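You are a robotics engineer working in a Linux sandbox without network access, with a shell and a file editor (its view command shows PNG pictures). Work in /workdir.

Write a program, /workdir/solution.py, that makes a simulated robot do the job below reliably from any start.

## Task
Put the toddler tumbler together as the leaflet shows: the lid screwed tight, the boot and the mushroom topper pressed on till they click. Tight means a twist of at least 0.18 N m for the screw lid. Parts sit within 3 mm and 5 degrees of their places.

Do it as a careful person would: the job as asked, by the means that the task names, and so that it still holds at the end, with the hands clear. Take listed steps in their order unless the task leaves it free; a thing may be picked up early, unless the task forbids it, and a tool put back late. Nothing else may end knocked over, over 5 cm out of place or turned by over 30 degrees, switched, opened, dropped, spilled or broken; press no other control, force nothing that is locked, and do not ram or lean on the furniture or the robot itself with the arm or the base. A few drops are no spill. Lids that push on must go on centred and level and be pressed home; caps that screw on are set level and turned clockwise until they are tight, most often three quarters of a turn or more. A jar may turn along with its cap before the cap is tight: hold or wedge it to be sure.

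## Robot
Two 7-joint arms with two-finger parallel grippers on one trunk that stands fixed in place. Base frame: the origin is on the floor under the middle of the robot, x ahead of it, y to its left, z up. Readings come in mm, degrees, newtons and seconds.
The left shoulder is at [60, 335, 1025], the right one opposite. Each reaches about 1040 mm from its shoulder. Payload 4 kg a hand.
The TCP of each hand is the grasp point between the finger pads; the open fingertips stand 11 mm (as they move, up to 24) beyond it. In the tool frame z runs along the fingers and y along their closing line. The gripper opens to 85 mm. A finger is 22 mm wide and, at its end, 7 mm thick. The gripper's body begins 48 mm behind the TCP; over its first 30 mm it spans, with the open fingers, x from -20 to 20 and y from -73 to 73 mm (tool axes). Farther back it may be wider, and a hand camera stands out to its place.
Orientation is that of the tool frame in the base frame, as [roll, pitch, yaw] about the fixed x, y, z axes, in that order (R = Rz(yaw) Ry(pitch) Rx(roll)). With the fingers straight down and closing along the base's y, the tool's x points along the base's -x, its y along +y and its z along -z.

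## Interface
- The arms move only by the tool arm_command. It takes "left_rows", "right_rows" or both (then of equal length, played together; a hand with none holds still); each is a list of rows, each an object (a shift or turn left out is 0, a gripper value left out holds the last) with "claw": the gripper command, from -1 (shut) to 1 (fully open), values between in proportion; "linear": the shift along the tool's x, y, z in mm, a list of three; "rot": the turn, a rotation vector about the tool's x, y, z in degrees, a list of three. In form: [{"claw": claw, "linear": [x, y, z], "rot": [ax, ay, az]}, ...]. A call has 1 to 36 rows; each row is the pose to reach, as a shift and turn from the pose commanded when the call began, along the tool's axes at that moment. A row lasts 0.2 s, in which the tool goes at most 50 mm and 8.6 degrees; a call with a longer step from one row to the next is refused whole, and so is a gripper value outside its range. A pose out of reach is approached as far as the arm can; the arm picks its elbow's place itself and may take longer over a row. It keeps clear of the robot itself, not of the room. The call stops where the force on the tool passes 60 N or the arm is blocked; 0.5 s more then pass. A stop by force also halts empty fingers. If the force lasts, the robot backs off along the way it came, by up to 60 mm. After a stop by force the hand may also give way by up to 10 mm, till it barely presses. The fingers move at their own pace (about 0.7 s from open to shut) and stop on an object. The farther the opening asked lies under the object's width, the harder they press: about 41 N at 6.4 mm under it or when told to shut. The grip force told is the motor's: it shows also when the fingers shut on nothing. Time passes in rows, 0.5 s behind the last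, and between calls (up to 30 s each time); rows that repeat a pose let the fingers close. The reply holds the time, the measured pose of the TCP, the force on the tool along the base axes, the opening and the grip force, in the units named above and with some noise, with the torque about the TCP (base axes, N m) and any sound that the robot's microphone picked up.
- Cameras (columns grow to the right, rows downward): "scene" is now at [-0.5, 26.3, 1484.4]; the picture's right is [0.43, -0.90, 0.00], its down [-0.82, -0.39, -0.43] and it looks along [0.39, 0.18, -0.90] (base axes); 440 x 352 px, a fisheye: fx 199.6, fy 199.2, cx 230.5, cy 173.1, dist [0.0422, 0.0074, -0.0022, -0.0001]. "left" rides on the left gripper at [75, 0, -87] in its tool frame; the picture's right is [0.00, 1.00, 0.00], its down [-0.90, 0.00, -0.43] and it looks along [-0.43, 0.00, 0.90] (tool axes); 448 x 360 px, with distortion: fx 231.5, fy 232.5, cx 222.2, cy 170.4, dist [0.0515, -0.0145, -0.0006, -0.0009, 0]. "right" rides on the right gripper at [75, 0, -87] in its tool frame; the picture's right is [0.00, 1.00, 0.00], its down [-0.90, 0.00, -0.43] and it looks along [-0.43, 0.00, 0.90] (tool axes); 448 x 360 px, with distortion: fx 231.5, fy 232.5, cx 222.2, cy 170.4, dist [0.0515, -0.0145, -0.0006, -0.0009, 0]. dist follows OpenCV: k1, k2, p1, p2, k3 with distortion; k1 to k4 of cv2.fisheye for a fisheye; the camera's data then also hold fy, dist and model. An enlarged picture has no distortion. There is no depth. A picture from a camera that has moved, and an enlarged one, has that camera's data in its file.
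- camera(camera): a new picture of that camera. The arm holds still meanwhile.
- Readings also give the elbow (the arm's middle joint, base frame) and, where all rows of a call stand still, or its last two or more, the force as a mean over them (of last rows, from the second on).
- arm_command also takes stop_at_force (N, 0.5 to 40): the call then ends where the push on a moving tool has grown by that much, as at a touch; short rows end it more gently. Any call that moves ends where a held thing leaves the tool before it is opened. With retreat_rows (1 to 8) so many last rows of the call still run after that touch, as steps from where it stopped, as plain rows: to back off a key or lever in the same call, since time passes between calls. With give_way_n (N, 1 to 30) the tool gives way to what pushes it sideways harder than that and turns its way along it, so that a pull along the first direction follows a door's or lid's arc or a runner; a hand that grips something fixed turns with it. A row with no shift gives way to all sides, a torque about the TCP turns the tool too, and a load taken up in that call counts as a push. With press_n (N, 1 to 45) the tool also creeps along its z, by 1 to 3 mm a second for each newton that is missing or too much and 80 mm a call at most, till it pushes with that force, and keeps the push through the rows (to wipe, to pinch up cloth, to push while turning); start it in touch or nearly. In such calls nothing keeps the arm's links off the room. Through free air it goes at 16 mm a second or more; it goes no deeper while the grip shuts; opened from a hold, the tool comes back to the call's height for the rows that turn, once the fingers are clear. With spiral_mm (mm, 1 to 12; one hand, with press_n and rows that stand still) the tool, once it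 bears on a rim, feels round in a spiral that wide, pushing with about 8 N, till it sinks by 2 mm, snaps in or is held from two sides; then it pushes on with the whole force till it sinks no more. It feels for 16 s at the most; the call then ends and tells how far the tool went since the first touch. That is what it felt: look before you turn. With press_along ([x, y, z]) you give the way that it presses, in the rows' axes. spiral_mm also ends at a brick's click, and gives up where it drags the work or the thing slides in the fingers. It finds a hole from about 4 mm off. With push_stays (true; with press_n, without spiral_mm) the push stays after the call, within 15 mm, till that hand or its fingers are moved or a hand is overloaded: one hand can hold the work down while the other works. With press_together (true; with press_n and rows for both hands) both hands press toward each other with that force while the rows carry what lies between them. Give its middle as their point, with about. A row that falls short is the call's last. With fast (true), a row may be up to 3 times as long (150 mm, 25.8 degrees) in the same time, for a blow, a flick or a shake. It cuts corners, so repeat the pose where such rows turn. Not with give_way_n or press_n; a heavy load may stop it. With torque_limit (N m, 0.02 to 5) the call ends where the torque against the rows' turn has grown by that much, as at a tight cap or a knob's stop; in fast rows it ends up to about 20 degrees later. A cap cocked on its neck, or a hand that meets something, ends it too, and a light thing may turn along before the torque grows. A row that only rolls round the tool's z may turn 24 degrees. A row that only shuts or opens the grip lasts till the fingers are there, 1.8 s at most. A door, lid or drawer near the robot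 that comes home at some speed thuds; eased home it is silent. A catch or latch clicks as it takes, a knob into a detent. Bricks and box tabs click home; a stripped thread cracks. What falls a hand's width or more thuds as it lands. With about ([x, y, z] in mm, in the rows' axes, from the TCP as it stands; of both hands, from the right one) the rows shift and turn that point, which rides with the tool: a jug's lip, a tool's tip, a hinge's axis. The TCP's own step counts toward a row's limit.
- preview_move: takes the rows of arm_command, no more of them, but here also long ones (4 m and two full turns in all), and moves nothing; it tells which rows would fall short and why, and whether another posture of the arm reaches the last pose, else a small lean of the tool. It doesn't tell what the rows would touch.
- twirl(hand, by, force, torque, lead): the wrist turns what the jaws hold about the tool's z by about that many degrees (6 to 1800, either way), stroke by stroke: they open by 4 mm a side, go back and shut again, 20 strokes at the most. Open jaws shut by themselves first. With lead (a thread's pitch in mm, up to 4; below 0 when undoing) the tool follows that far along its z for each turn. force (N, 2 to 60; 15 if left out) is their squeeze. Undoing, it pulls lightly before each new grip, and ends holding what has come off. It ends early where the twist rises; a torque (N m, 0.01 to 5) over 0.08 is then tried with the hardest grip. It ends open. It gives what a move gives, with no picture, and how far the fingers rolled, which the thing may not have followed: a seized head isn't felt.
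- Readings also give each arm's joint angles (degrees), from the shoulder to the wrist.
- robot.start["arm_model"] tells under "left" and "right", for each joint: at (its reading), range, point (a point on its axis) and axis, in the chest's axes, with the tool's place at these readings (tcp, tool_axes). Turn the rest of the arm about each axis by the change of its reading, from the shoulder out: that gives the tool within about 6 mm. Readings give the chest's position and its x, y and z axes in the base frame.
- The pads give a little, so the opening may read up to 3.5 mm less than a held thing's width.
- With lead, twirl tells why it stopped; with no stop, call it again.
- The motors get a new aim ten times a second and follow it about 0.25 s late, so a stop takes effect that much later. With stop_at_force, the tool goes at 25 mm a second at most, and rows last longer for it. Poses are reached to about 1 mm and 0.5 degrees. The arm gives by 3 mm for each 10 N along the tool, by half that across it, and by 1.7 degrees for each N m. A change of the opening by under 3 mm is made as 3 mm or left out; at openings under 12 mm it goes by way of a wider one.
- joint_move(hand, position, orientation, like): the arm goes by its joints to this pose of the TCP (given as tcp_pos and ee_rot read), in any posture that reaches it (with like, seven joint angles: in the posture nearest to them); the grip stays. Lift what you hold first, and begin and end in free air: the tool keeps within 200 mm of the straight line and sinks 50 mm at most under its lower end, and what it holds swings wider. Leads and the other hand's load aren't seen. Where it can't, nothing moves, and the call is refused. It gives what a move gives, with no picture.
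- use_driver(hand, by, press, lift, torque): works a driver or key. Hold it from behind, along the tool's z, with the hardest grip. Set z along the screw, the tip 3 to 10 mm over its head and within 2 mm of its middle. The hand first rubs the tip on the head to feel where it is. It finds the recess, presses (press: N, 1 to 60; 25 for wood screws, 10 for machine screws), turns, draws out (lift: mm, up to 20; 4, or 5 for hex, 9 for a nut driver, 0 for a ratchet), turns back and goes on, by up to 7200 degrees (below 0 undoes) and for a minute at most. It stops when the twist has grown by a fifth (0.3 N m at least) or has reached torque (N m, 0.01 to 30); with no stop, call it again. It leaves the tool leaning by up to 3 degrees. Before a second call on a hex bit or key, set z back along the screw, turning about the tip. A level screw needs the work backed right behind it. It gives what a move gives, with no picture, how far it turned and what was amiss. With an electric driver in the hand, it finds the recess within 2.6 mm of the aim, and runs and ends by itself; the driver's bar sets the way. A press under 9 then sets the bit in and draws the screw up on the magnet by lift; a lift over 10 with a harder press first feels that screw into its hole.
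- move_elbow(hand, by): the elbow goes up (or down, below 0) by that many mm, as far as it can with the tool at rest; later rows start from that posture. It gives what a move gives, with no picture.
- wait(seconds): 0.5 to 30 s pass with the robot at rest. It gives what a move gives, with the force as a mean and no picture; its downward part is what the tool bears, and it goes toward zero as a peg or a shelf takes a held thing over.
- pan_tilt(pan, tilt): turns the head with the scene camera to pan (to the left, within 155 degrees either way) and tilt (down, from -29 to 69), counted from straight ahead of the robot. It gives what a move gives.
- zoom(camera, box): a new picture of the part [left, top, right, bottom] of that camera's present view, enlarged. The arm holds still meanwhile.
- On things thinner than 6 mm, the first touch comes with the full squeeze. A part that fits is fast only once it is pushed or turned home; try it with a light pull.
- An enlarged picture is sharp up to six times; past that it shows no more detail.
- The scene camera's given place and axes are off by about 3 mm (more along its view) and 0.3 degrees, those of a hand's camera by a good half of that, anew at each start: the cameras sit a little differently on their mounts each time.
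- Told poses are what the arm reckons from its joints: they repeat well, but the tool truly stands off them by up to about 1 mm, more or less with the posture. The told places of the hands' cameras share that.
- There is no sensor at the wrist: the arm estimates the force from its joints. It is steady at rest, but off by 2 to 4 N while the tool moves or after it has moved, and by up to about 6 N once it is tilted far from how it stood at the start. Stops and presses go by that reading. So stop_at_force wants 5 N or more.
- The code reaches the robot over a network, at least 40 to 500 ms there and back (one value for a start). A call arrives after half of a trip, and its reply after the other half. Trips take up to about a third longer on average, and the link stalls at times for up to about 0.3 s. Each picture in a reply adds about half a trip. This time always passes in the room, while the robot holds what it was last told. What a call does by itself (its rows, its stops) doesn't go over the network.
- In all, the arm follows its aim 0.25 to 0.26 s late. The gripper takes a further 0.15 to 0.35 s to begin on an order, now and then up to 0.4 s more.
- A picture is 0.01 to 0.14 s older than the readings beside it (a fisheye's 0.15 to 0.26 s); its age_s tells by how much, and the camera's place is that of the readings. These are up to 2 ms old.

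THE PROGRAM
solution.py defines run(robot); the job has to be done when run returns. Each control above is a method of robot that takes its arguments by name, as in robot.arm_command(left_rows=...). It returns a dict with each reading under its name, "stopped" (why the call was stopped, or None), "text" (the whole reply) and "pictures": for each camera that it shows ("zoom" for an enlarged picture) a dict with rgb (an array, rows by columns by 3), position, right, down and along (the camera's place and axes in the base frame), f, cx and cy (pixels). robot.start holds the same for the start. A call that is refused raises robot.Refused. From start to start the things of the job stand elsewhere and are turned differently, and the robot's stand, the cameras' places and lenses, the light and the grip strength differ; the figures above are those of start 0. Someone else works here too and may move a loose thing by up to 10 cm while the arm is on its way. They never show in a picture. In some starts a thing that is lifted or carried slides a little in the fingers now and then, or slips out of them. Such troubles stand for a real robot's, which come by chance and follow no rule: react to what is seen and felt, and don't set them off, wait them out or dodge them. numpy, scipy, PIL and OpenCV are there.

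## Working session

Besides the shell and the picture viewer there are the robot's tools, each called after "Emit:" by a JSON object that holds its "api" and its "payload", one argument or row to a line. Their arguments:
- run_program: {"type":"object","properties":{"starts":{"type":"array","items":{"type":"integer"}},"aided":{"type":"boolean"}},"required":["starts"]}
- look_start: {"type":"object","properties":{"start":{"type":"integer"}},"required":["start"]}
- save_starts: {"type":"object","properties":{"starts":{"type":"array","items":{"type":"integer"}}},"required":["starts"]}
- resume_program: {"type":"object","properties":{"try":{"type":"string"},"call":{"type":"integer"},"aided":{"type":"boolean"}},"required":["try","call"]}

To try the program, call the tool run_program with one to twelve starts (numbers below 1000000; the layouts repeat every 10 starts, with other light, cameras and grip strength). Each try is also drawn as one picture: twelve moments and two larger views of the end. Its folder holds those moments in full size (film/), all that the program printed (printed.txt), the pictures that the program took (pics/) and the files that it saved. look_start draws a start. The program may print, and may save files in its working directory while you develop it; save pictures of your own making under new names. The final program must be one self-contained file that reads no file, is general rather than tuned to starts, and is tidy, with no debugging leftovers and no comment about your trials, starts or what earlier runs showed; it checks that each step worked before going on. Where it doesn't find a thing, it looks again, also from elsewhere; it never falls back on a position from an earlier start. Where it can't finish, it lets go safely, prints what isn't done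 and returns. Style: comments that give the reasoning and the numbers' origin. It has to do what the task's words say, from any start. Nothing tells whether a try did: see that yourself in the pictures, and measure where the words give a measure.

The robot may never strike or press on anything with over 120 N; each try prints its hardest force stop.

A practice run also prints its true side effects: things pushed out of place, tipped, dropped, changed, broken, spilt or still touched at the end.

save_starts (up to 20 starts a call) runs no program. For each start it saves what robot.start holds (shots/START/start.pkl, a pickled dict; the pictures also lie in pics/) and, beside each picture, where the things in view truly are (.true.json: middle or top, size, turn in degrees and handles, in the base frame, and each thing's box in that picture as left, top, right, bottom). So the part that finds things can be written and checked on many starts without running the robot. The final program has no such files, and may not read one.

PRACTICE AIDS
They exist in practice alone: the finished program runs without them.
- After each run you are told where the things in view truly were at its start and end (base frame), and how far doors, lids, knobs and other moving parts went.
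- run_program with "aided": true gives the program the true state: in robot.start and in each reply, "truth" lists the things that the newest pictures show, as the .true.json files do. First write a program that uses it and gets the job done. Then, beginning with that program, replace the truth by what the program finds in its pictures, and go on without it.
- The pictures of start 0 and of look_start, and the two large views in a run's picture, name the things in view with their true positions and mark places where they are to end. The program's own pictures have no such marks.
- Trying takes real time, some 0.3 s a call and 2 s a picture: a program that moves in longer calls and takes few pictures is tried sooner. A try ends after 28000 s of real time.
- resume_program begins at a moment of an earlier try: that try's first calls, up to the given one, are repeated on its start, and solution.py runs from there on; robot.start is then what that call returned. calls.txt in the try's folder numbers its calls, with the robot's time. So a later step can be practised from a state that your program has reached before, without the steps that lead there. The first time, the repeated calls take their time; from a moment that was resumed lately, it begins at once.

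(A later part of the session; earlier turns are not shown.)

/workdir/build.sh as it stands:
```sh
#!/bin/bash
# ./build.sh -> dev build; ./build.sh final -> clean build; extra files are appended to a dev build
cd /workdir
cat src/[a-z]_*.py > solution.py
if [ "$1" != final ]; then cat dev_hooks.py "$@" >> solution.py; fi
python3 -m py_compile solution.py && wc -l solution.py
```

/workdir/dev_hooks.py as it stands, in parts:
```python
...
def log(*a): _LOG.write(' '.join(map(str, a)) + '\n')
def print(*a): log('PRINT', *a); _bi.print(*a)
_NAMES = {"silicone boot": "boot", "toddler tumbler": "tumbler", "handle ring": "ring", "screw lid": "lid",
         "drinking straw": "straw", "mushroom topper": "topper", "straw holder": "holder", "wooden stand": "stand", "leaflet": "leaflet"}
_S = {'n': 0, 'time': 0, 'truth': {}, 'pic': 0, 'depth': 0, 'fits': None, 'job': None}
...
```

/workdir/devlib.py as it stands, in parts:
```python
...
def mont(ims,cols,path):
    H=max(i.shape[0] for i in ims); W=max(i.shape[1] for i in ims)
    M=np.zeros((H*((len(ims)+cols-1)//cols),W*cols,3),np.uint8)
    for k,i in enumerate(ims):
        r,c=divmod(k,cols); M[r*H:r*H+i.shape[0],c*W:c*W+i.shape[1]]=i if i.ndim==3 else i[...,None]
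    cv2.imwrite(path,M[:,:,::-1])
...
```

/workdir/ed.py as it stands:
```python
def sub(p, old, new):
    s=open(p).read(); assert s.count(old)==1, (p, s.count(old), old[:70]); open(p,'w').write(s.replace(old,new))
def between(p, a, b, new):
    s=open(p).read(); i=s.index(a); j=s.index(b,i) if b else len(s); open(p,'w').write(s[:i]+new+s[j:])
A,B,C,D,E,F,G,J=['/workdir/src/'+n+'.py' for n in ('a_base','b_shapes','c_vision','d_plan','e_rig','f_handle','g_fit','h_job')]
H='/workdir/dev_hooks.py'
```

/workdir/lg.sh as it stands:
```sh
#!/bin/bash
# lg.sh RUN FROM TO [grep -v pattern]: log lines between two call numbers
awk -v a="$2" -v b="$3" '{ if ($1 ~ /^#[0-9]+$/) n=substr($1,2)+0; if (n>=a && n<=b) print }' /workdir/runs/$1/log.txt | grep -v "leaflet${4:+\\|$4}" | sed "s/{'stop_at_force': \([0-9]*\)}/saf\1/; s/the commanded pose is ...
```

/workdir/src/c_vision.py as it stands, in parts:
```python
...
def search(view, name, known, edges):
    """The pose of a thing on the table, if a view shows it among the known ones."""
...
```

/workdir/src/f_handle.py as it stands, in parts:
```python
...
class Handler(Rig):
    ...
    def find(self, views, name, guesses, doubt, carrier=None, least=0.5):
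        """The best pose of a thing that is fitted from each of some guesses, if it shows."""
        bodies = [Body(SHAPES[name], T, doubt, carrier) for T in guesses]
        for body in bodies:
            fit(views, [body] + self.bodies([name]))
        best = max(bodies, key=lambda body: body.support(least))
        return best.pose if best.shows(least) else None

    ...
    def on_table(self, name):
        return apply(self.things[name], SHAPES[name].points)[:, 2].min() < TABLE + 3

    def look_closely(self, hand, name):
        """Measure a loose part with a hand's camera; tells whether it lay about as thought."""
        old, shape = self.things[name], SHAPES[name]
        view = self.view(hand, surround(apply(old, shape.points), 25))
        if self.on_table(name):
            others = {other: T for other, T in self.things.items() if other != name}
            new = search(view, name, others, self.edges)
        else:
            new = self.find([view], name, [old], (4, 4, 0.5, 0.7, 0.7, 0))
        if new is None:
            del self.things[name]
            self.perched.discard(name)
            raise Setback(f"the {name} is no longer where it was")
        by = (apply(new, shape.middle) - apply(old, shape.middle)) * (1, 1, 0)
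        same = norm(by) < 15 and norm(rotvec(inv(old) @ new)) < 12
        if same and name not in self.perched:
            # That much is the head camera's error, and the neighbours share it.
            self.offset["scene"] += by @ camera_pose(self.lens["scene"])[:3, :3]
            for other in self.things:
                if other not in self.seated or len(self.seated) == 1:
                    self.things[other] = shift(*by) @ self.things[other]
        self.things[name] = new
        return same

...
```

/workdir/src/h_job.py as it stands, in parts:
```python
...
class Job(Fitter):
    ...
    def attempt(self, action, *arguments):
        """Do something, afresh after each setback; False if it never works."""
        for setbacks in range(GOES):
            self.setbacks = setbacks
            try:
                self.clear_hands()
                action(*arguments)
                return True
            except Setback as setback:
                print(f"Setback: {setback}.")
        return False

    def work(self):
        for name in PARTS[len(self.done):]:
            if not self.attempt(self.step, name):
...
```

```bash
cd /workdir && W=220 ./lg.sh 028_start6 20 50; ls runs/028_start6/pics | head -40; cat devlib.py; cat t10.py
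```

```text
#21 32.5 arm_c r claw76 p[714.0,-85.2,841.0] F[-0.7,-0.9,-2.0] T-0.05/0.1 op76.4/0.1 
#22 35.0 arm_c r x8 saf9 p[702.9,-73.9,805.3] F[1.7,-1.2,-0.8] T0.24/0.11 op76.4/0.0 
>last_look right tumbler t=35.0 #22
v2 tumbler mid [687.6 -57.97 768.39] tilt 89.5 moved [-0.65 0.55 -0.41] rot [ 0.16 -0.52 -0.34] seen [[234.56,0.82]] TRUE [688.0,-57.0,769.0] tilt 90 yaw 4.0
#24 38.0 arm_c r x9 saf9 p[696.6,-60.0,774.5] F[-1.2,1.5,0.7] T0.11/0.1 op76.4/0.1 
#25 39.9 arm_c r claw0 p[696.4,-60.5,774.0] F[-2.5,1.5,-0.7] T-0.04/0.11 op58.1/36.4 
#26 41.5 arm_c r x4 p[696.8,-60.6,818.9] F[-0.3,0.8,-4.4] T-0.03/0.1 op58.1/36.9 
>insert tumbler t=41.5 #26
>carry right 64.99999993215192 t=41.5 #26
#27 44.7 joint r dev1 p[697.4,-61.8,891.3] F[0.2,-0.1,-5.5] T-0.09/0.11 op58.1/36.4 
#28 49.1 joint r dev1 p[857.5,-219.5,869.7] F[-0.7,1.3,-3.6] T-0.26/0.13 op58.1/36.6 
!! moved tumbler [855.0,-220.0,860.0] -> [773.0,-110.0,808.0] 1
#29 52.8 joint r dev11 p[759.7,-50.4,952.3] F[0.1,1.1,-1.0] T-0.01/0.16 op24.7/2.0 stopped (right hand): the held thing left the tool; one heard: thud
<step cpu 3.8
PRINT Setback: the tumbler slipped out of the fingers.
#30 56.5 joint r dev0 p[648.2,-457.5,1012.6] F[0.3,1.6,-2.8] T-0.26/0.2 op0.0/30.1 
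#31 60.1 joint r dev2 p[329.5,-480.3,1080.3] F[-0.1,-0.6,-3.1] T-0.19/0.14 op0.0/29.5 
>step tumbler t=60.1 #31
>survey t=60.1 #31
>site_boot t=60.1 #34
>fetch tumbler 64.99999993098515 t=60.1 #34
>plan tumbler 64.99999993098515 t=60.1 #34
plan right tool z [ 0.47 0.17 -0.87] in part: z [ 0.47 0.17 -0.87] x [0.81 0.3 0.5 ] at [ -2.6 -0.94 104.78] lift 45.0 open 76.0 q [ 27. 43. 21. 79. -32. 33. 28.]
#35 65.7 arm_c r claw76 p[329.8,-480.4,1080.2] F[-0.2,-0.6,-3.1] T-0.16/0.14 op75.6/0.0 
#36 69.2 joint r dev1 p[735.7,-127.2,909.4] F[-1.1,1.0,-0.3] T0.01/0.13 op75.6/0.0 
>look_closely right tumbler t=69.2 #36
<step cpu 3.0
PRINT Setback: the tumbler is no longer where it was.
#38 72.6 joint r dev3 p[573.5,-414.1,990.0] F[0.3,2.2,-2.6] T-0.07/0.14 op75.6/0.2 
#39 75.7 joint r dev1 p[330.0,-479.7,1079.7] F[0.5,2.0,-1.1] T0.02/0.12 op75.6/0.1 
>step tumbler t=75.7 #39
>survey t=75.7 #39
>site_boot t=75.7 #42
>fetch tumbler 64.99999993395625 t=75.7 #42
>plan tumbler 64.99999993395625 t=75.7 #42
plan right tool z [ 0.25 0.43 -0.87] in part: z [ 0.25 0.43 -0.87] x [-0.43 -0.75 -0.5 ] at [ -1.38 -2.39 104.78] lift 45.0 open 76.0 q [ 13. 51. 19. 61. -47. 60. -102.]
#43 80.9 arm_c r claw76 p[330.2,-479.9,1079.9] F[0.6,2.2,-1.1] T0.02/0.12 op75.6/0.0 
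#44 84.7 joint r dev2 p[586.9,-394.9,992.0] F[-1.9,-1.3,-0.3] T0.09/0.16 op75.6/0.0 
#45 88.3 joint r dev0 p[753.9,-148.9,909.5] F[1.2,-0.9,-3.5] T0.11/0.14 op75.6/0.1 
>look_closely right tumbler t=88.3 #45
v3 tumbler mid [ 771.01 -111.96 808. ] tilt 0.0 moved [0. 0. 0.] rot [-0. -0. -0.] seen [[0,0]] TRUE [773.0,-111.0,808.0] tilt 0 yaw -179.0
>take tumbler t=88.3 #46
#47 89.9 arm_c r claw76 p[753.8,-149.1,909.8] F[1.2,-0.9,-3.5] T0.14/0.14 op75.6/0.0 
#48 92.5 arm_c r x9 saf9 p[760.8,-128.7,875.2] F[-0.9,0.4,-0.4] T0.1/0.15 op75.6/0.0 
>last_look right tumbler t=92.5 #48
v4 tumbler mid [ 771.04 -112.35 807.28] tilt 0.3 moved [ 0.02 -0.39 -0.72] rot [-0.32 0.11 -0.03] seen [[319.6,0.86]] TRUE [773.0,-111.0,808.0] tilt 0 yaw -179.0
#50 95.5 arm_c r x9 saf9 p[768.9,-114.7,844.1] F[-1.0,1.3,-1.0] T-0.09/0.15 op75.6/0.0 
000_left.json
000_left.png
000_right.json
000_right.png
000_scene.json
000_scene.png
006_scene.json
006_scene.png
008_zoom.json
008_zoom.png
010_zoom.json
010_zoom.png
011_zoom.json
011_zoom.png
012_zoom.json
012_zoom.png
013_zoom.json
013_zoom.png
014_zoom.json
014_zoom.png
016_zoom.json
016_zoom.png
017_zoom.json
017_zoom.png
024_zoom.json
024_zoom.png
027_zoom.json
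027_zoom.png
040_zoom.json
040_zoom.png
041_zoom.json
041_zoom.png
042_zoom.json
042_zoom.png
046_zoom.json
046_zoom.png
050_zoom.json
050_zoom.png
051_zoom.json
051_zoom.png
import pickle,glob,numpy as np,cv2,types,sys
def load(files=('a_base','b_shapes','c_vision','d_plan')):
    S=types.ModuleType('S'); import os
    for f in files:
        p=f'/workdir/src/{f}.py'
        if os.path.exists(p): exec(compile(open(p).read(),p,'exec'),S.__dict__)
    return S
NAMES = {"silicone boot": "boot", "toddler tumbler": "tumbler", "handle ring": "ring", "screw lid": "lid",
         "drinking straw": "straw", "mushroom topper": "topper", "straw holder": "holder", "wooden stand": "stand", "leaflet": "leaflet"}
def true_pose(S,t):
    n = NAMES[t["name"]]; c = np.array(t["centre"], float)
    if n == "ring": return S.shift(*c) @ S.turn(S.Z, t["yaw"]) @ S.turn(S.X, t["tilt"]) @ S.shift(z=34)
    if n == "tumbler" and t["tilt"] > 45: return S.shift(*c) @ S.turn(S.Z, t["yaw"]) @ S.turn(S.Y, 90) @ S.shift(z=-68)
    if n == "leaflet": return S.shift(c[0], c[1], 740) @ S.turn(S.Z, t["yaw"] + 90) @ S.shift(x=-96)
    return S.shift(c[0], c[1], c[2] - t["size"][2] / 2) @ S.turn(S.Z, t["yaw"])
STARTS=[0,1,2,3,4,5,6,7,8,9,13,14,18]
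def data(s): return pickle.load(open(f'/workdir/data/{s}.pkl','rb'))
def truth(S,d): return {NAMES[n]:true_pose(S,t) for n,t in d['truth'].items() if n in NAMES}
def mont(ims,cols,path):
    H=max(i.shape[0] for i in ims); W=max(i.shape[1] for i in ims)
    M=np.zeros((H*((len(ims)+cols-1)//cols),W*cols,3),np.uint8)
    for k,i in enumerate(ims):
        r,c=divmod(k,cols); M[r*H:r*H+i.shape[0],c*W:c*W+i.shape[1]]=i if i.ndim==3 else i[...,None]
    cv2.imwrite(path,M[:,:,::-1])
np.set_printoptions(precision=2,suppress=True,linewidth=170)
import json
def pic(path):
    d=json.load(open(path+'.json')); d['rgb']=cv2.imread(path+'.png')[:,:,::-1].copy(); return d
def mkview(S,pics,balls=None,doubt=0.0):
    rgb,f,c=S.mosaic(pics)
    return S.View(rgb,S.camera_pose(pics[0]),f,c,{},balls or (np.zeros((0,3)),np.zeros(0)),doubt)
from fake import *
def restore(path):
    d, loads, unseen, start, n = pickle.load(open(path,'rb'))
    j=Fake.__new__(Fake); S.World.__init__(j,start); j.__dict__.update(d); j.robot=Robot(start); j.loads={h:S.Load(*l) for h,l in loads.items()}
    if not unseen: j.room.pop('unseen')
    j.notes=[]; j.legs=0; j.true={}
    return j
if __name__=='__main__':
    j=restore('runs/024_start4/state_84.pkl')
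    print(j.joints['left'])
    old=j.route
    def route(h,g):
        r=old(h,g); print('route',j.joints[h].round(),*[q.round() for q in r or []],sep='\n   ')
        for a,b in zip([j.joints[h]]+r,r):
            T=j.arms[h].forward(np.linspace(a,b,12))[2]; print('  z',T[:,2,2].round(2),T[-1,:3,3].round())
        return r
    j.route=route
    goals=j.seats('ring'); print([round(c,1) for c,_ in goals])
    name,held,op=j.loads['left']
    for c,h,run in j.placings('ring',held,op,goals,60.7):
        w=j.ways(h,run,'right')
        if h=='left': print(round(c,1),run[0][:3,2].round(2), w and [(w.cost[i].round(1),w.first[i].round().tolist()) for i in [np.argmin(w.cost+S.norm(w.first-j.joints[h],axis=1)/150)]])
    j.carry('left',goals,60.7)
```

```bash
cd /workdir && python3 -c "
from devlib import *
mont([cv2.imread('runs/028_start6/pics/%s_zoom.png'%n)[:,:,::-1] for n in ('046','050')],2,'m.png')"; grep -n zoom runs/028_start6/calls.txt | head -14
```

```text
7:7 11.8 s zoom
9:9 13.2 s zoom
10:10 13.7 s zoom
11:11 14.1 s zoom
12:12 14.4 s zoom
13:13 16.2 s zoom
14:14 16.6 s zoom
15:15 17.0 s zoom
20:20 31.2 s zoom
23:23 35.2 s zoom
32:32 60.3 s zoom
33:33 60.7 s zoom
34:34 61.1 s zoom
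37:37 69.5 s zoom
```

View /workdir/m.png

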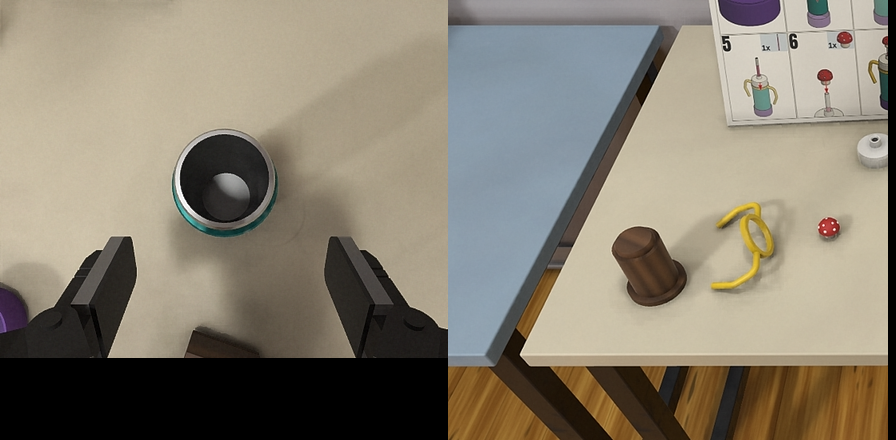

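```bash
cd /workdir && python3 - <<'E'
from ed import *
sub(F,'''        if self.on_table(name):
            others = {other: T for other, T in self.things.items() if other != name}
            new = search(view, name, others, self.edges)
        else:
            new = self.find([view], name, [old], (4, 4, 0.5, 0.7, 0.7, 0))
''','''        others = {other: T for other, T in self.things.items() if other != name}
        new = search(view, name, others, self.edges) if self.on_table(name) else None
        if new is None:  # it is off the table, or seen end on, with little of its colour showing
            new = self.find([view], name, [old], (4, 4, 0.5, 0.7, 0.7, 0))
''')
E
cat fk.sh; cat carries.py; python3 carries.py 028; cat fake.py
```

```text
#!/bin/bash
cd /workdir; python3 fake.py 0 1 2 3 4 > /tmp/f1.txt 2>&1 & python3 fake.py 5 6 7 8 9 > /tmp/f2.txt 2>&1; wait; cat /tmp/f1.txt /tmp/f2.txt | grep -v "^The tumbler is" | uniq | cut -c1-260
import sys,re,glob
for d in sys.argv[1:]:
  for d in sorted(glob.glob(f'/workdir/runs/{d}_*')):
    out=[];cur=None;name=''
    for l in open(d+'/log.txt'):
        s=l.strip()
        if s.startswith('>take'): name=s.split()[1][:4]
        if s.startswith('>carry'): cur=[]; out.append((name,cur)); continue
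        if s.startswith('>') or 'PRINT' in s: cur=None
        m=re.search(r'joint .* p\[(.*?)\]',s)
        if m and cur is not None: cur.append([round(float(x)) for x in m.group(1).split(',')])
    print(d[-11:],' | '.join(n+' '+' '.join(','.join(map(str,p)) for p in c[:-1]) for n,c in out))
/028_start0 boot  | tumb 613,229,865 580,117,892 | ring 732,444,995 589,168,942 | lid 640,98,918 | stra 609,-53,1056 | topp 
/028_start4 boot  | tumb 562,98,851 | ring 907,422,1050 964,309,1175 956,230,1218 922,147,1228 640,12,1126 | lid 616,-85,934 | stra  | topp 606,15,1008
/028_start6 tumb 697,-62,891 858,-220,870 | tumb 642,8,940 | ring 564,67,1050 | lid  | stra  | topp 643,108,942
/028_start9 tumb 632,-44,911 617,-148,884 581,-233,864 | tumb 571,-112,949 584,-32,887 | ring 632,64,942 | lid 600,-73,931 | stra 693,-85,1047 | topp 638,71,975
"""kinematic stand-in: true poses, no pictures"""
from devlib import *
import time, traceback
S=load(('a_base','b_shapes','c_vision','d_plan','e_rig','f_handle','g_fit','h_job'))
class Robot:
    class Refused(Exception): pass
    def __init__(s,start): s.start=start
class Fake(S.Job):
    def __init__(s,start,things,verbose=False):
        super().__init__(Robot(start)); s.true=things; s.notes=[]; s.legs=0; s.verbose=verbose; s.minroom=99
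        for h in S.HANDS: s.tool[h]=s.arms[h].forward(s.joints[h])[2][0]
    def call(s,control,**a):
        if control=='joint_move':
            h=a['hand']; s.joints[h]=np.array(a['like']); s.legs+=1
            s.tool[h]=S.pose(S.Rotation.from_euler('xyz',a['orientation'],degrees=True).as_matrix(),a['position'])
        if control=='arm_command':
            h='left' if 'left_rows' in a else 'right'; T0=s.tool[h]
            for r in a[h+'_rows']:
                if 'claw' in r:
                    w=(r['claw']+1)*42.5
                    s.opening[h]=max(w,s.opening[h]-S.SPARE if w<1 and s.opening[h]!=70 else 0,58 if w<1 and s.opening[h]==70 else 0); s.gripping[h]=True
                if 'linear' in r:
                    T=T0@S.shift(*r['linear'])@S.turn(r.get('rot',[0,0,0]),1); q,m=s.arms[h].follow(s.joints[h],T,4); s.joints[h]=q[0]; s.tool[h]=T
                    if m[0]>3 or s.arms[h].margin(q)[0]<1: s.notes.append(f'LIMIT {m[0]:.0f} {s.arms[h].margin(q)[0]:.0f}')
            if 'press_n' in a: s.snaps+=1; s.sounds+=1
        return {'stopped':None,'pictures':{'scene':None}}
    def calibrate(s,h): pass
    def survey(s,w):
        s.room.pop("unseen",None)
        if not s.things: s.things=dict(s.true)
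    def look_closely(s,h,n): return True
    def recentre(s,h,n): pass
    def last_look(s,*a): pass
    def confirm(s,n,T):
        s.things[n]=s.seat(n)@S.turn(S.Z,S.heading(T[:,0])) if n not in s.seated else T
        if n not in s.seated: s.seated.append(n)
    def stroke(s,*a): super().stroke(*a); s.things['lid']=s.seat('lid')@S.shift(z=-6); return 1
    def straighten(s): pass
    def measure(s,hand,good):
        if s.watcher is None:
            name,held,_=s.loads[hand]; mate=S.MATE[name][0]
            b=[S.Body(S.SHAPES[name],held,(1,),hand),S.Body(S.SHAPES[mate],s.things[mate],(1,))]+s.bodies([name,mate])
            s.watch([S.OTHER[hand]],(s.mouth(name)+(s.tool[hand]@held)[:3,3])/2,b,S.unit((s.tool[hand]@S.shift(0,1))[:2,3]-s.tool[hand][:2,3])@[[0,1],[-1,0]])
    def plan(s,name,goals,rise):
        t=time.time(); r=super().plan(name,goals,rise)
        if r:
            G=S.inv(s.things[name])@r[2][1]
            room=s.run_room(r[2],S.hand_balls(r[3]),(name,'table'))
            s.notes.append(f"{name[:4]} {r[0][0]} {S.angle(G[:3,2],-S.Z)*(1 if G[2,0]>0 else -1):.0f}"+(f" x{G[0,3]:.0f}" if name=='ring' else '')+f" r{room:.0f} o{r[3]-r[1]:.0f} {time.time()-t:.0f}s")
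        else: s.notes.append(name+' NOPLAN')
        return r
def tru(d,F):
    T=truth(S,d); out={}
    for n,P in F.items():   # true places, rests as found
        out[n]=P.copy()
    bias=(F['boot']-T['boot'])[:2,3]
    return {n:S.shift(*-bias)@P for n,P in out.items()}
if __name__=='__main__':
    F=pickle.load(open('data/found.pkl','rb'))
    for st in map(int,sys.argv[1:]):
        d=data(st); j=Fake(d['start'],tru(d,F[st])); j.edges=(491,-630,480 if st%10==4 else 570); t=time.time()
        try: j.attempt(j.prepare); j.work()
        except Exception: print(' '.join(traceback.format_exc().split('\n')[-5:]))
        print(st,' | '.join(j.notes),'legs',j.legs,'cup',j.things['boot'][:2,3].round(),round(time.time()-t),flush=True)
```

```bash
cd /workdir && python3 - <<'E'
from ed import *
sub(J,'''                print(f"Setback: {setback}.")
        return False
''','''                print(f"Setback: {setback}.")
            except (LookupError, ValueError, cv2.error) as error:  # as from a view of nothing
                print(f"Setback: what was seen makes no sense ({error!r}).")
        return False
''')
sub(H,'''def print(*a): log('PRINT', *a); _bi.print(*a)''','''def print(*a):
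    log('PRINT', *a); _bi.print(*a)
    if 'no sense' in a[0]: log(_tb.format_exc())''')
E
./build.sh
```

```text
2080 solution.py
```

Emit:
{"api": "run_program", "payload": {
  "starts": [21,22,23,25,27,28,20,24,26,29],
  "aided": true
}}

```text
start 21: the program ran to its end; ended at 551 s after 293 calls; force stops 0; side effects: none; picture: runs/029_start21/film.png
truly, at the start (base frame, mm): silicone boot middle [569.0, 174.0, 754.0], turned 10.0 degrees; handle ring middle [627.0, 337.0, 757.0], turned -22.0 degrees; drinking straw middle [810.0, -143.0, 840.0], turned -56.0 degrees; toddler tumbler middle [730.0, 199.0, 769.0], turned -136.0 degrees; screw lid middle [677.0, 58.0, 757.0], turned -58.0 degrees; mushroom topper middle [577.0, 36.0, 753.0], turned -118.0 degrees; wooden stand middle [690.0, 420.0, 784.0], turned -90.0 degrees
truly, at the end (base frame, mm): silicone boot middle [570.0, 174.0, 754.0], turned 9.0 degrees; handle ring middle [570.0, 174.0, 826.0], turned 157.0 degrees; drinking straw middle [570.0, 174.0, 842.0], turned -21.0 degrees; toddler tumbler middle [570.0, 174.0, 812.0], turned -28.0 degrees; screw lid middle [570.0, 174.0, 881.0], turned -77.0 degrees; mushroom topper middle [570.0, 174.0, 938.0], turned -105.0 degrees
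Setback: the tumbler slipped out of the fingers.
The tumbler is put together.

start 22: the program ran to its end; ended at 459 s after 268 calls; force stops 0; side effects: none; picture: runs/029_start22/film.png
truly, at the start (base frame, mm): silicone boot middle [565.0, 39.0, 754.0], turned 55.0 degrees; handle ring middle [781.0, 54.0, 757.0], turned 80.0 degrees; drinking straw middle [631.0, -103.0, 840.0], turned -113.0 degrees; toddler tumbler middle [692.0, 209.0, 769.0], turned 174.0 degrees; screw lid middle [714.0, -191.0, 757.0], turned -82.0 degrees; mushroom topper middle [716.0, -107.0, 753.0], turned 72.0 degrees; straw holder middle [631.0, -103.0, 763.0], turned -113.0 degrees
truly, at the end (base frame, mm): silicone boot middle [565.0, 40.0, 754.0], turned 55.0 degrees; handle ring middle [565.0, 39.0, 826.0], turned 19.0 degrees; drinking straw middle [566.0, 40.0, 842.0], turned -91.0 degrees; toddler tumbler middle [565.0, 40.0, 812.0], turned 110.0 degrees; screw lid middle [565.0, 40.0, 881.0], turned -56.0 degrees; mushroom topper middle [566.0, 40.0, 938.0], turned 102.0 degrees
The tumbler is put together.

start 23: the program ran to its end; ended at 602 s after 281 calls; force stops 0; side effects: none; picture: runs/029_start23/film.png
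truly, at the start (base frame, mm): silicone boot middle [573.0, 46.0, 754.0], turned -37.0 degrees; handle ring middle [764.0, 200.0, 757.0], turned 91.0 degrees; drinking straw middle [602.0, -64.0, 840.0], turned -53.0 degrees; toddler tumbler middle [680.0, 225.0, 769.0], turned -87.0 degrees; screw lid middle [806.0, 25.0, 757.0], turned -90.0 degrees; mushroom topper middle [695.0, 58.0, 753.0], turned 120.0 degrees; straw holder middle [601.0, -64.0, 763.0], turned -53.0 degrees; wooden stand middle [690.0, 420.0, 784.0], turned -90.0 degrees
truly, at the end (base frame, mm): silicone boot middle [573.0, 45.0, 754.0], turned -37.0 degrees; handle ring middle [573.0, 45.0, 826.0], turned -160.0 degrees; drinking straw middle [573.0, 45.0, 842.0], turned -62.0 degrees; toddler tumbler middle [573.0, 45.0, 812.0], turned 86.0 degrees; screw lid middle [573.0, 45.0, 881.0], turned -123.0 degrees; mushroom topper middle [573.0, 45.0, 938.0], turned 107.0 degrees
The tumbler is put together.

start 25: the program ran to its end; ended at 504 s after 299 calls; force stops 0; side effects: none; picture: runs/029_start25/film.png
truly, at the start (base frame, mm): silicone boot middle [593.0, -51.0, 754.0], turned -89.0 degrees; handle ring middle [555.0, 283.0, 757.0], turned -146.0 degrees; drinking straw middle [700.0, -189.0, 840.0], turned -83.0 degrees; toddler tumbler middle [709.0, 286.0, 769.0], turned 76.0 degrees; screw lid middle [646.0, 60.0, 757.0], turned 110.0 degrees; mushroom topper middle [750.0, 53.0, 753.0], turned 45.0 degrees; straw holder middle [700.0, -189.0, 763.0], turned -83.0 degrees
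truly, at the end (base frame, mm): silicone boot middle [593.0, -53.0, 754.0], turned -90.0 degrees; handle ring middle [593.0, -53.0, 826.0], turned 20.0 degrees; drinking straw middle [594.0, -53.0, 842.0], turned -64.0 degrees; toddler tumbler middle [593.0, -53.0, 812.0], turned 139.0 degrees; screw lid middle [593.0, -53.0, 881.0], turned 96.0 degrees; mushroom topper middle [594.0, -53.0, 938.0], turned 15.0 degrees
The tumbler is put together.

start 27: the program ran to its end; ended at 509 s after 288 calls; force stops 0; side effects: none; picture: runs/029_start27/film.png
truly, at the start (base frame, mm): silicone boot middle [606.0, 10.0, 754.0], turned 113.0 degrees; handle ring middle [590.0, 311.0, 757.0], turned -146.0 degrees; drinking straw middle [734.0, -103.0, 840.0], turned -94.0 degrees; toddler tumbler middle [727.0, 29.0, 769.0], turned -121.0 degrees; screw lid middle [562.0, 109.0, 757.0], turned 93.0 degrees; mushroom topper middle [690.0, 158.0, 753.0], turned -47.0 degrees; straw holder middle [734.0, -103.0, 763.0], turned -94.0 degrees; wooden stand middle [690.0, 420.0, 784.0], turned -90.0 degrees
truly, at the end (base frame, mm): silicone boot middle [605.0, 10.0, 754.0], turned 109.0 degrees; handle ring middle [605.0, 10.0, 826.0], turned -163.0 degrees; drinking straw middle [605.0, 10.0, 842.0], turned -67.0 degrees; toddler tumbler middle [605.0, 10.0, 812.0], turned -129.0 degrees; screw lid middle [605.0, 10.0, 881.0], turned 95.0 degrees; mushroom topper middle [606.0, 10.0, 938.0], turned -78.0 degrees
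The tumbler is put together.

start 28: the program ran to its end; ended at 591 s after 326 calls; force stops 0; side effects: none; picture: runs/029_start28/film.png
truly, at the start (base frame, mm): silicone boot middle [623.0, 10.0, 754.0], turned 119.0 degrees; handle ring middle [555.0, 270.0, 757.0], turned -155.0 degrees; drinking straw middle [714.0, -169.0, 840.0], turned -94.0 degrees; toddler tumbler middle [745.0, 294.0, 769.0], turned 15.0 degrees; screw lid middle [709.0, 119.0, 757.0], turned 141.0 degrees; mushroom topper middle [816.0, 201.0, 753.0], turned 23.0 degrees; straw holder middle [714.0, -169.0, 763.0], turned -94.0 degrees; wooden stand middle [690.0, 420.0, 784.0], turned -90.0 degrees
truly, at the end (base frame, mm): silicone boot middle [626.0, 10.0, 754.0], turned 119.0 degrees; handle ring middle [626.0, 9.0, 826.0], turned 41.0 degrees; drinking straw middle [626.0, 10.0, 842.0], turned -70.0 degrees; toddler tumbler middle [626.0, 10.0, 812.0], turned 137.0 degrees; screw lid middle [626.0, 10.0, 881.0], turned 125.0 degrees; mushroom topper middle [626.0, 10.0, 937.0], turned -6.0 degrees
Setback: the ring has shifted in the fingers.
The tumbler is put together.

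start 20: the program ran to its end; ended at 547 s after 312 calls; force stops 0; side effects: none; picture: runs/029_start20/film.png
truly, at the start (base frame, mm): silicone boot middle [676.0, 23.0, 754.0], turned 41.0 degrees; handle ring middle [708.0, 514.0, 757.0], turned -19.0 degrees; drinking straw middle [634.0, -86.0, 840.0], turned -112.0 degrees; toddler tumbler middle [669.0, 337.0, 769.0], turned 132.0 degrees; screw lid middle [658.0, 124.0, 757.0], turned -112.0 degrees; mushroom topper middle [763.0, 92.0, 753.0], turned -12.0 degrees; wooden stand middle [636.0, 432.0, 784.0], turned -61.0 degrees; straw holder middle [634.0, -86.0, 763.0], turned -112.0 degrees
truly, at the end (base frame, mm): silicone boot middle [596.0, 41.0, 754.0], turned 34.0 degrees; handle ring middle [597.0, 42.0, 826.0], turned 21.0 degrees; drinking straw middle [596.0, 42.0, 842.0], turned -114.0 degrees; toddler tumbler middle [596.0, 41.0, 812.0], turned 138.0 degrees; screw lid middle [596.0, 41.0, 881.0], turned -125.0 degrees; mushroom topper middle [596.0, 42.0, 938.0], turned -29.0 degrees; wooden stand middle [636.0, 432.0, 784.0], turned -61.0 degrees
Setback: the ring has turned in the fingers.
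The tumbler is put together.

start 24: the program ran to its end; ended at 490 s after 298 calls; force stops 0; side effects: none; picture: runs/029_start24/film.png
truly, at the start (base frame, mm): silicone boot middle [643.0, 6.0, 754.0], turned 7.0 degrees; handle ring middle [597.0, 313.0, 757.0], turned 111.0 degrees; drinking straw middle [715.0, -118.0, 840.0], turned -60.0 degrees; toddler tumbler middle [612.0, 161.0, 769.0], turned -64.0 degrees; screw lid middle [617.0, -146.0, 757.0], turned -109.0 degrees; mushroom topper middle [754.0, 27.0, 753.0], turned 85.0 degrees; wooden stand middle [586.0, 308.0, 784.0], turned -117.0 degrees; straw holder middle [715.0, -118.0, 763.0], turned -60.0 degrees
truly, at the end (base frame, mm): silicone boot middle [598.0, 2.0, 754.0], turned 17.0 degrees; handle ring middle [598.0, 2.0, 826.0], turned -1.0 degrees; drinking straw middle [597.0, 3.0, 842.0], turned -40.0 degrees; toddler tumbler middle [598.0, 2.0, 812.0], turned -121.0 degrees; screw lid middle [598.0, 2.0, 881.0], turned -82.0 degrees; mushroom topper middle [597.0, 3.0, 938.0], turned 75.0 degrees; wooden stand middle [584.0, 307.0, 784.0], turned -117.0 degrees
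The tumbler is put together.

start 26: the program ran to its end; ended at 487 s after 278 calls; force stops 0; side effects: none; picture: runs/029_start26/film.png
truly, at the start (base frame, mm): silicone boot middle [600.0, 43.0, 754.0], turned 97.0 degrees; handle ring middle [647.0, 340.0, 757.0], turned -169.0 degrees; drinking straw middle [626.0, -154.0, 840.0], turned -89.0 degrees; toddler tumbler middle [688.0, -57.0, 769.0], turned 4.0 degrees; screw lid middle [838.0, 174.0, 757.0], turned 3.0 degrees; mushroom topper middle [680.0, 222.0, 753.0], turned -131.0 degrees; wooden stand middle [597.0, 434.0, 784.0], turned -113.0 degrees; straw holder middle [626.0, -154.0, 763.0], turned -89.0 degrees
truly, at the end (base frame, mm): silicone boot middle [599.0, 42.0, 754.0], turned 97.0 degrees; handle ring middle [599.0, 42.0, 826.0], turned 162.0 degrees; drinking straw middle [599.0, 41.0, 842.0], turned -79.0 degrees; toddler tumbler middle [599.0, 42.0, 812.0], turned -136.0 degrees; screw lid middle [599.0, 42.0, 881.0], turned -30.0 degrees; mushroom topper middle [600.0, 41.0, 937.0], turned -161.0 degrees; wooden stand middle [597.0, 434.0, 784.0], turned -113.0 degrees
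The tumbler is put together.

start 29: the program ran to its end; ended at 726 s after 366 calls; force stops 0; side effects: none; picture: runs/029_start29/film.png
truly, at the start (base frame, mm): silicone boot middle [624.0, 2.0, 754.0], turned 113.0 degrees; handle ring middle [609.0, 245.0, 757.0], turned 128.0 degrees; drinking straw middle [724.0, -126.0, 840.0], turned -117.0 degrees; toddler tumbler middle [764.0, 0.0, 769.0], turned -42.0 degrees; screw lid middle [580.0, -160.0, 757.0], turned -13.0 degrees; mushroom topper middle [632.0, 125.0, 753.0], turned 124.0 degrees; straw holder middle [724.0, -125.0, 763.0], turned -117.0 degrees
truly, at the end (base frame, mm): silicone boot middle [628.0, -2.0, 754.0], turned 112.0 degrees; handle ring middle [628.0, -2.0, 826.0], turned -159.0 degrees; toddler tumbler middle [628.0, -2.0, 812.0], turned -108.0 degrees; screw lid middle [628.0, -2.0, 881.0], turned -8.0 degrees; mushroom topper middle [694.0, 53.0, 754.0], turned -110.0 degrees
Setback: the tumbler had to be laid down afresh.
Setback: the topper slipped out of the fingers.
Setback: the topper slipped out of the fingers.
Setback: neither hand can get at the topper.
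Setback: the topper is no longer where it was.
Setback: neither hand can get at the topper.
Setback: the topper is no longer where it was.
Setback: neither hand can get at the topper.
Setback: neither hand can get at the topper.
Not done: topper.
```

```bash
cd /workdir && python3 summ.py 029 | cut -c1-700
```

```text
029_start20 real 676 cpu 37 sim 547.3 n 312 tw 10 [0.31, 0.42, 0.51] low
    [#82 29 snap] ; *the ring has turned in the fingers. ; slid ring [ 1.21 -0.17 -2.51] tilt 8 at [590.0, 29.0, 936.0] ; [#308 17 snap]
029_start21 real 679 cpu 35 sim 550.9 n 293 tw 10 [0.04, 0.54, 0.45] low
    moved tumbler [730.0, 199.0, 769.0] -> [789.0, 207.0, 769.0] 90 ; moved tumbler [788.0, 207.0, 814.0] -> [709.0, 265.0, 769.0] 90 ; #28 hand): the held thing left the tool; the commanded pose is now the mea ; #28 dev21 ; *the tumbler slipped out of the fingers. ; moved tumbler [709.0, 265.0, 769.0] -> [697.0, 278.0, 769.0] 90 ; [#72 25 snap] ; slid ring [-1.49 -2.23 0.94] tilt 60 at [652.0, 306.0, 820.0] ; slid lid [ 2.27 -0.43 -0.68] tilt 1 at [570.0, 175.0, 910.0] ; [#289 29 snap]
029_start22 real 590 cpu 26 sim 459.4 n 268 tw 10 [0.17, 0.46, 0.48] low v15tumb:307/0.62
    [#57 21 snap] ; #234  1 (right hand): the held thing left the tool; the commanded pose is n ; [#264 17 snap]
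029_start23 real 707 cpu 31 sim 601.4 n 281 tw 9 [-0.04, 0.38, 0.55] low
    [#56 21 snap] ; #57  3 (left hand): the held thing left the tool; the commanded pose is no ; #267 dev29 ; [#277 25 snap]
029_start24 real 629 cpu 30 sim 490.0 n 296 tw 11 [0.31, 0.39, 0.52] low v19tumb:156/0.59
    [#71 25 snap] ; R ; R ; [#292 21 snap]
029_start25 real 667 cpu 25 sim 504.2 n 299 tw 14 [0.31, 0.38, 0.48] low
    moved tumbler [709.0, 286.0, 769.0] -> [679.0, 212.0, 769.0] 90 ; slid tumbler [-3.99 0.1 2.02] tilt 21 at [735.0, 132.0, 860.0] ; [#62 17 snap] ; #63  3 (right hand): the held thing left the tool; the commanded pose is n ; slid ring [-1.5 1.09 1.53] tilt 2 at [592.0, -53.0, 888.0] ; [#295 17 snap]
029_start26 real 612 cpu 34 sim 487.0 n 278 tw 11 [0.33, 0.39, 0.43] low
    [#57 17 snap] ; [#274 21 snap, pop] ; [#275  snap]
029_start27 real 695 cpu 34 sim 509.4 n 288 tw 11 [-0.04, 0.56, 0.41] low v18lid:480/0.54
    [#60 25 snap] ; [#284 17 snap]
029_start28 real 742 cpu 35 sim 590.6 n 326 tw 13 [0.34, 0.54, 0.56] low
    [#67 21 snap] ; slid ring [-0.26 3.69 -0.22] tilt 26 at [641.0, -2.0, 880.0] ; >find_load ; *the ring has shifted in the fingers. ; [#322 25 snap]
029_start29 real 824 cpu 63 sim 721.6 n 366 tw 10 [0.18, 0.53, 0.55] low v5tumb:585/0.54 v6tumb:588/0.59 v13tumb:483/0.60 v20tumb:342/0.56 v22tumb:330/0.59 v25lid:482/0.54 v39topp:105/0.29 v42topp:90/0.47
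    *the tumbler had to be laid down afresh. ; slid tumbler [0.5 0.26 2.56] tilt 47 at [546.0, -47.0, 847.0] ; [#93 25 snap] ; #94  2 (left hand): the held thing left the tool; the commanded pose is no ; moved topper [632.0, 125.0, 799.0] -> [724.0, 90.0, 753.0] 65 ; #299 hand): the held thing left the tool; the commanded pose is now the mea ; #299 dev22 ; *the topper slipped out of the fingers. ; moved topper [774.0, 110.0, 906.0] -> [729.0, 34.0, 754.0] 122 ; [#325  thud] ; #325 hand): the held thing left the tool; the commanded pose is now the mea ; *the topper slipped out of the fingers. ; moved topper [729.0, 34.0, 754.0] -> [694.0, 53.0, 754.0] 122 ; *neither hand can get at the topper
```

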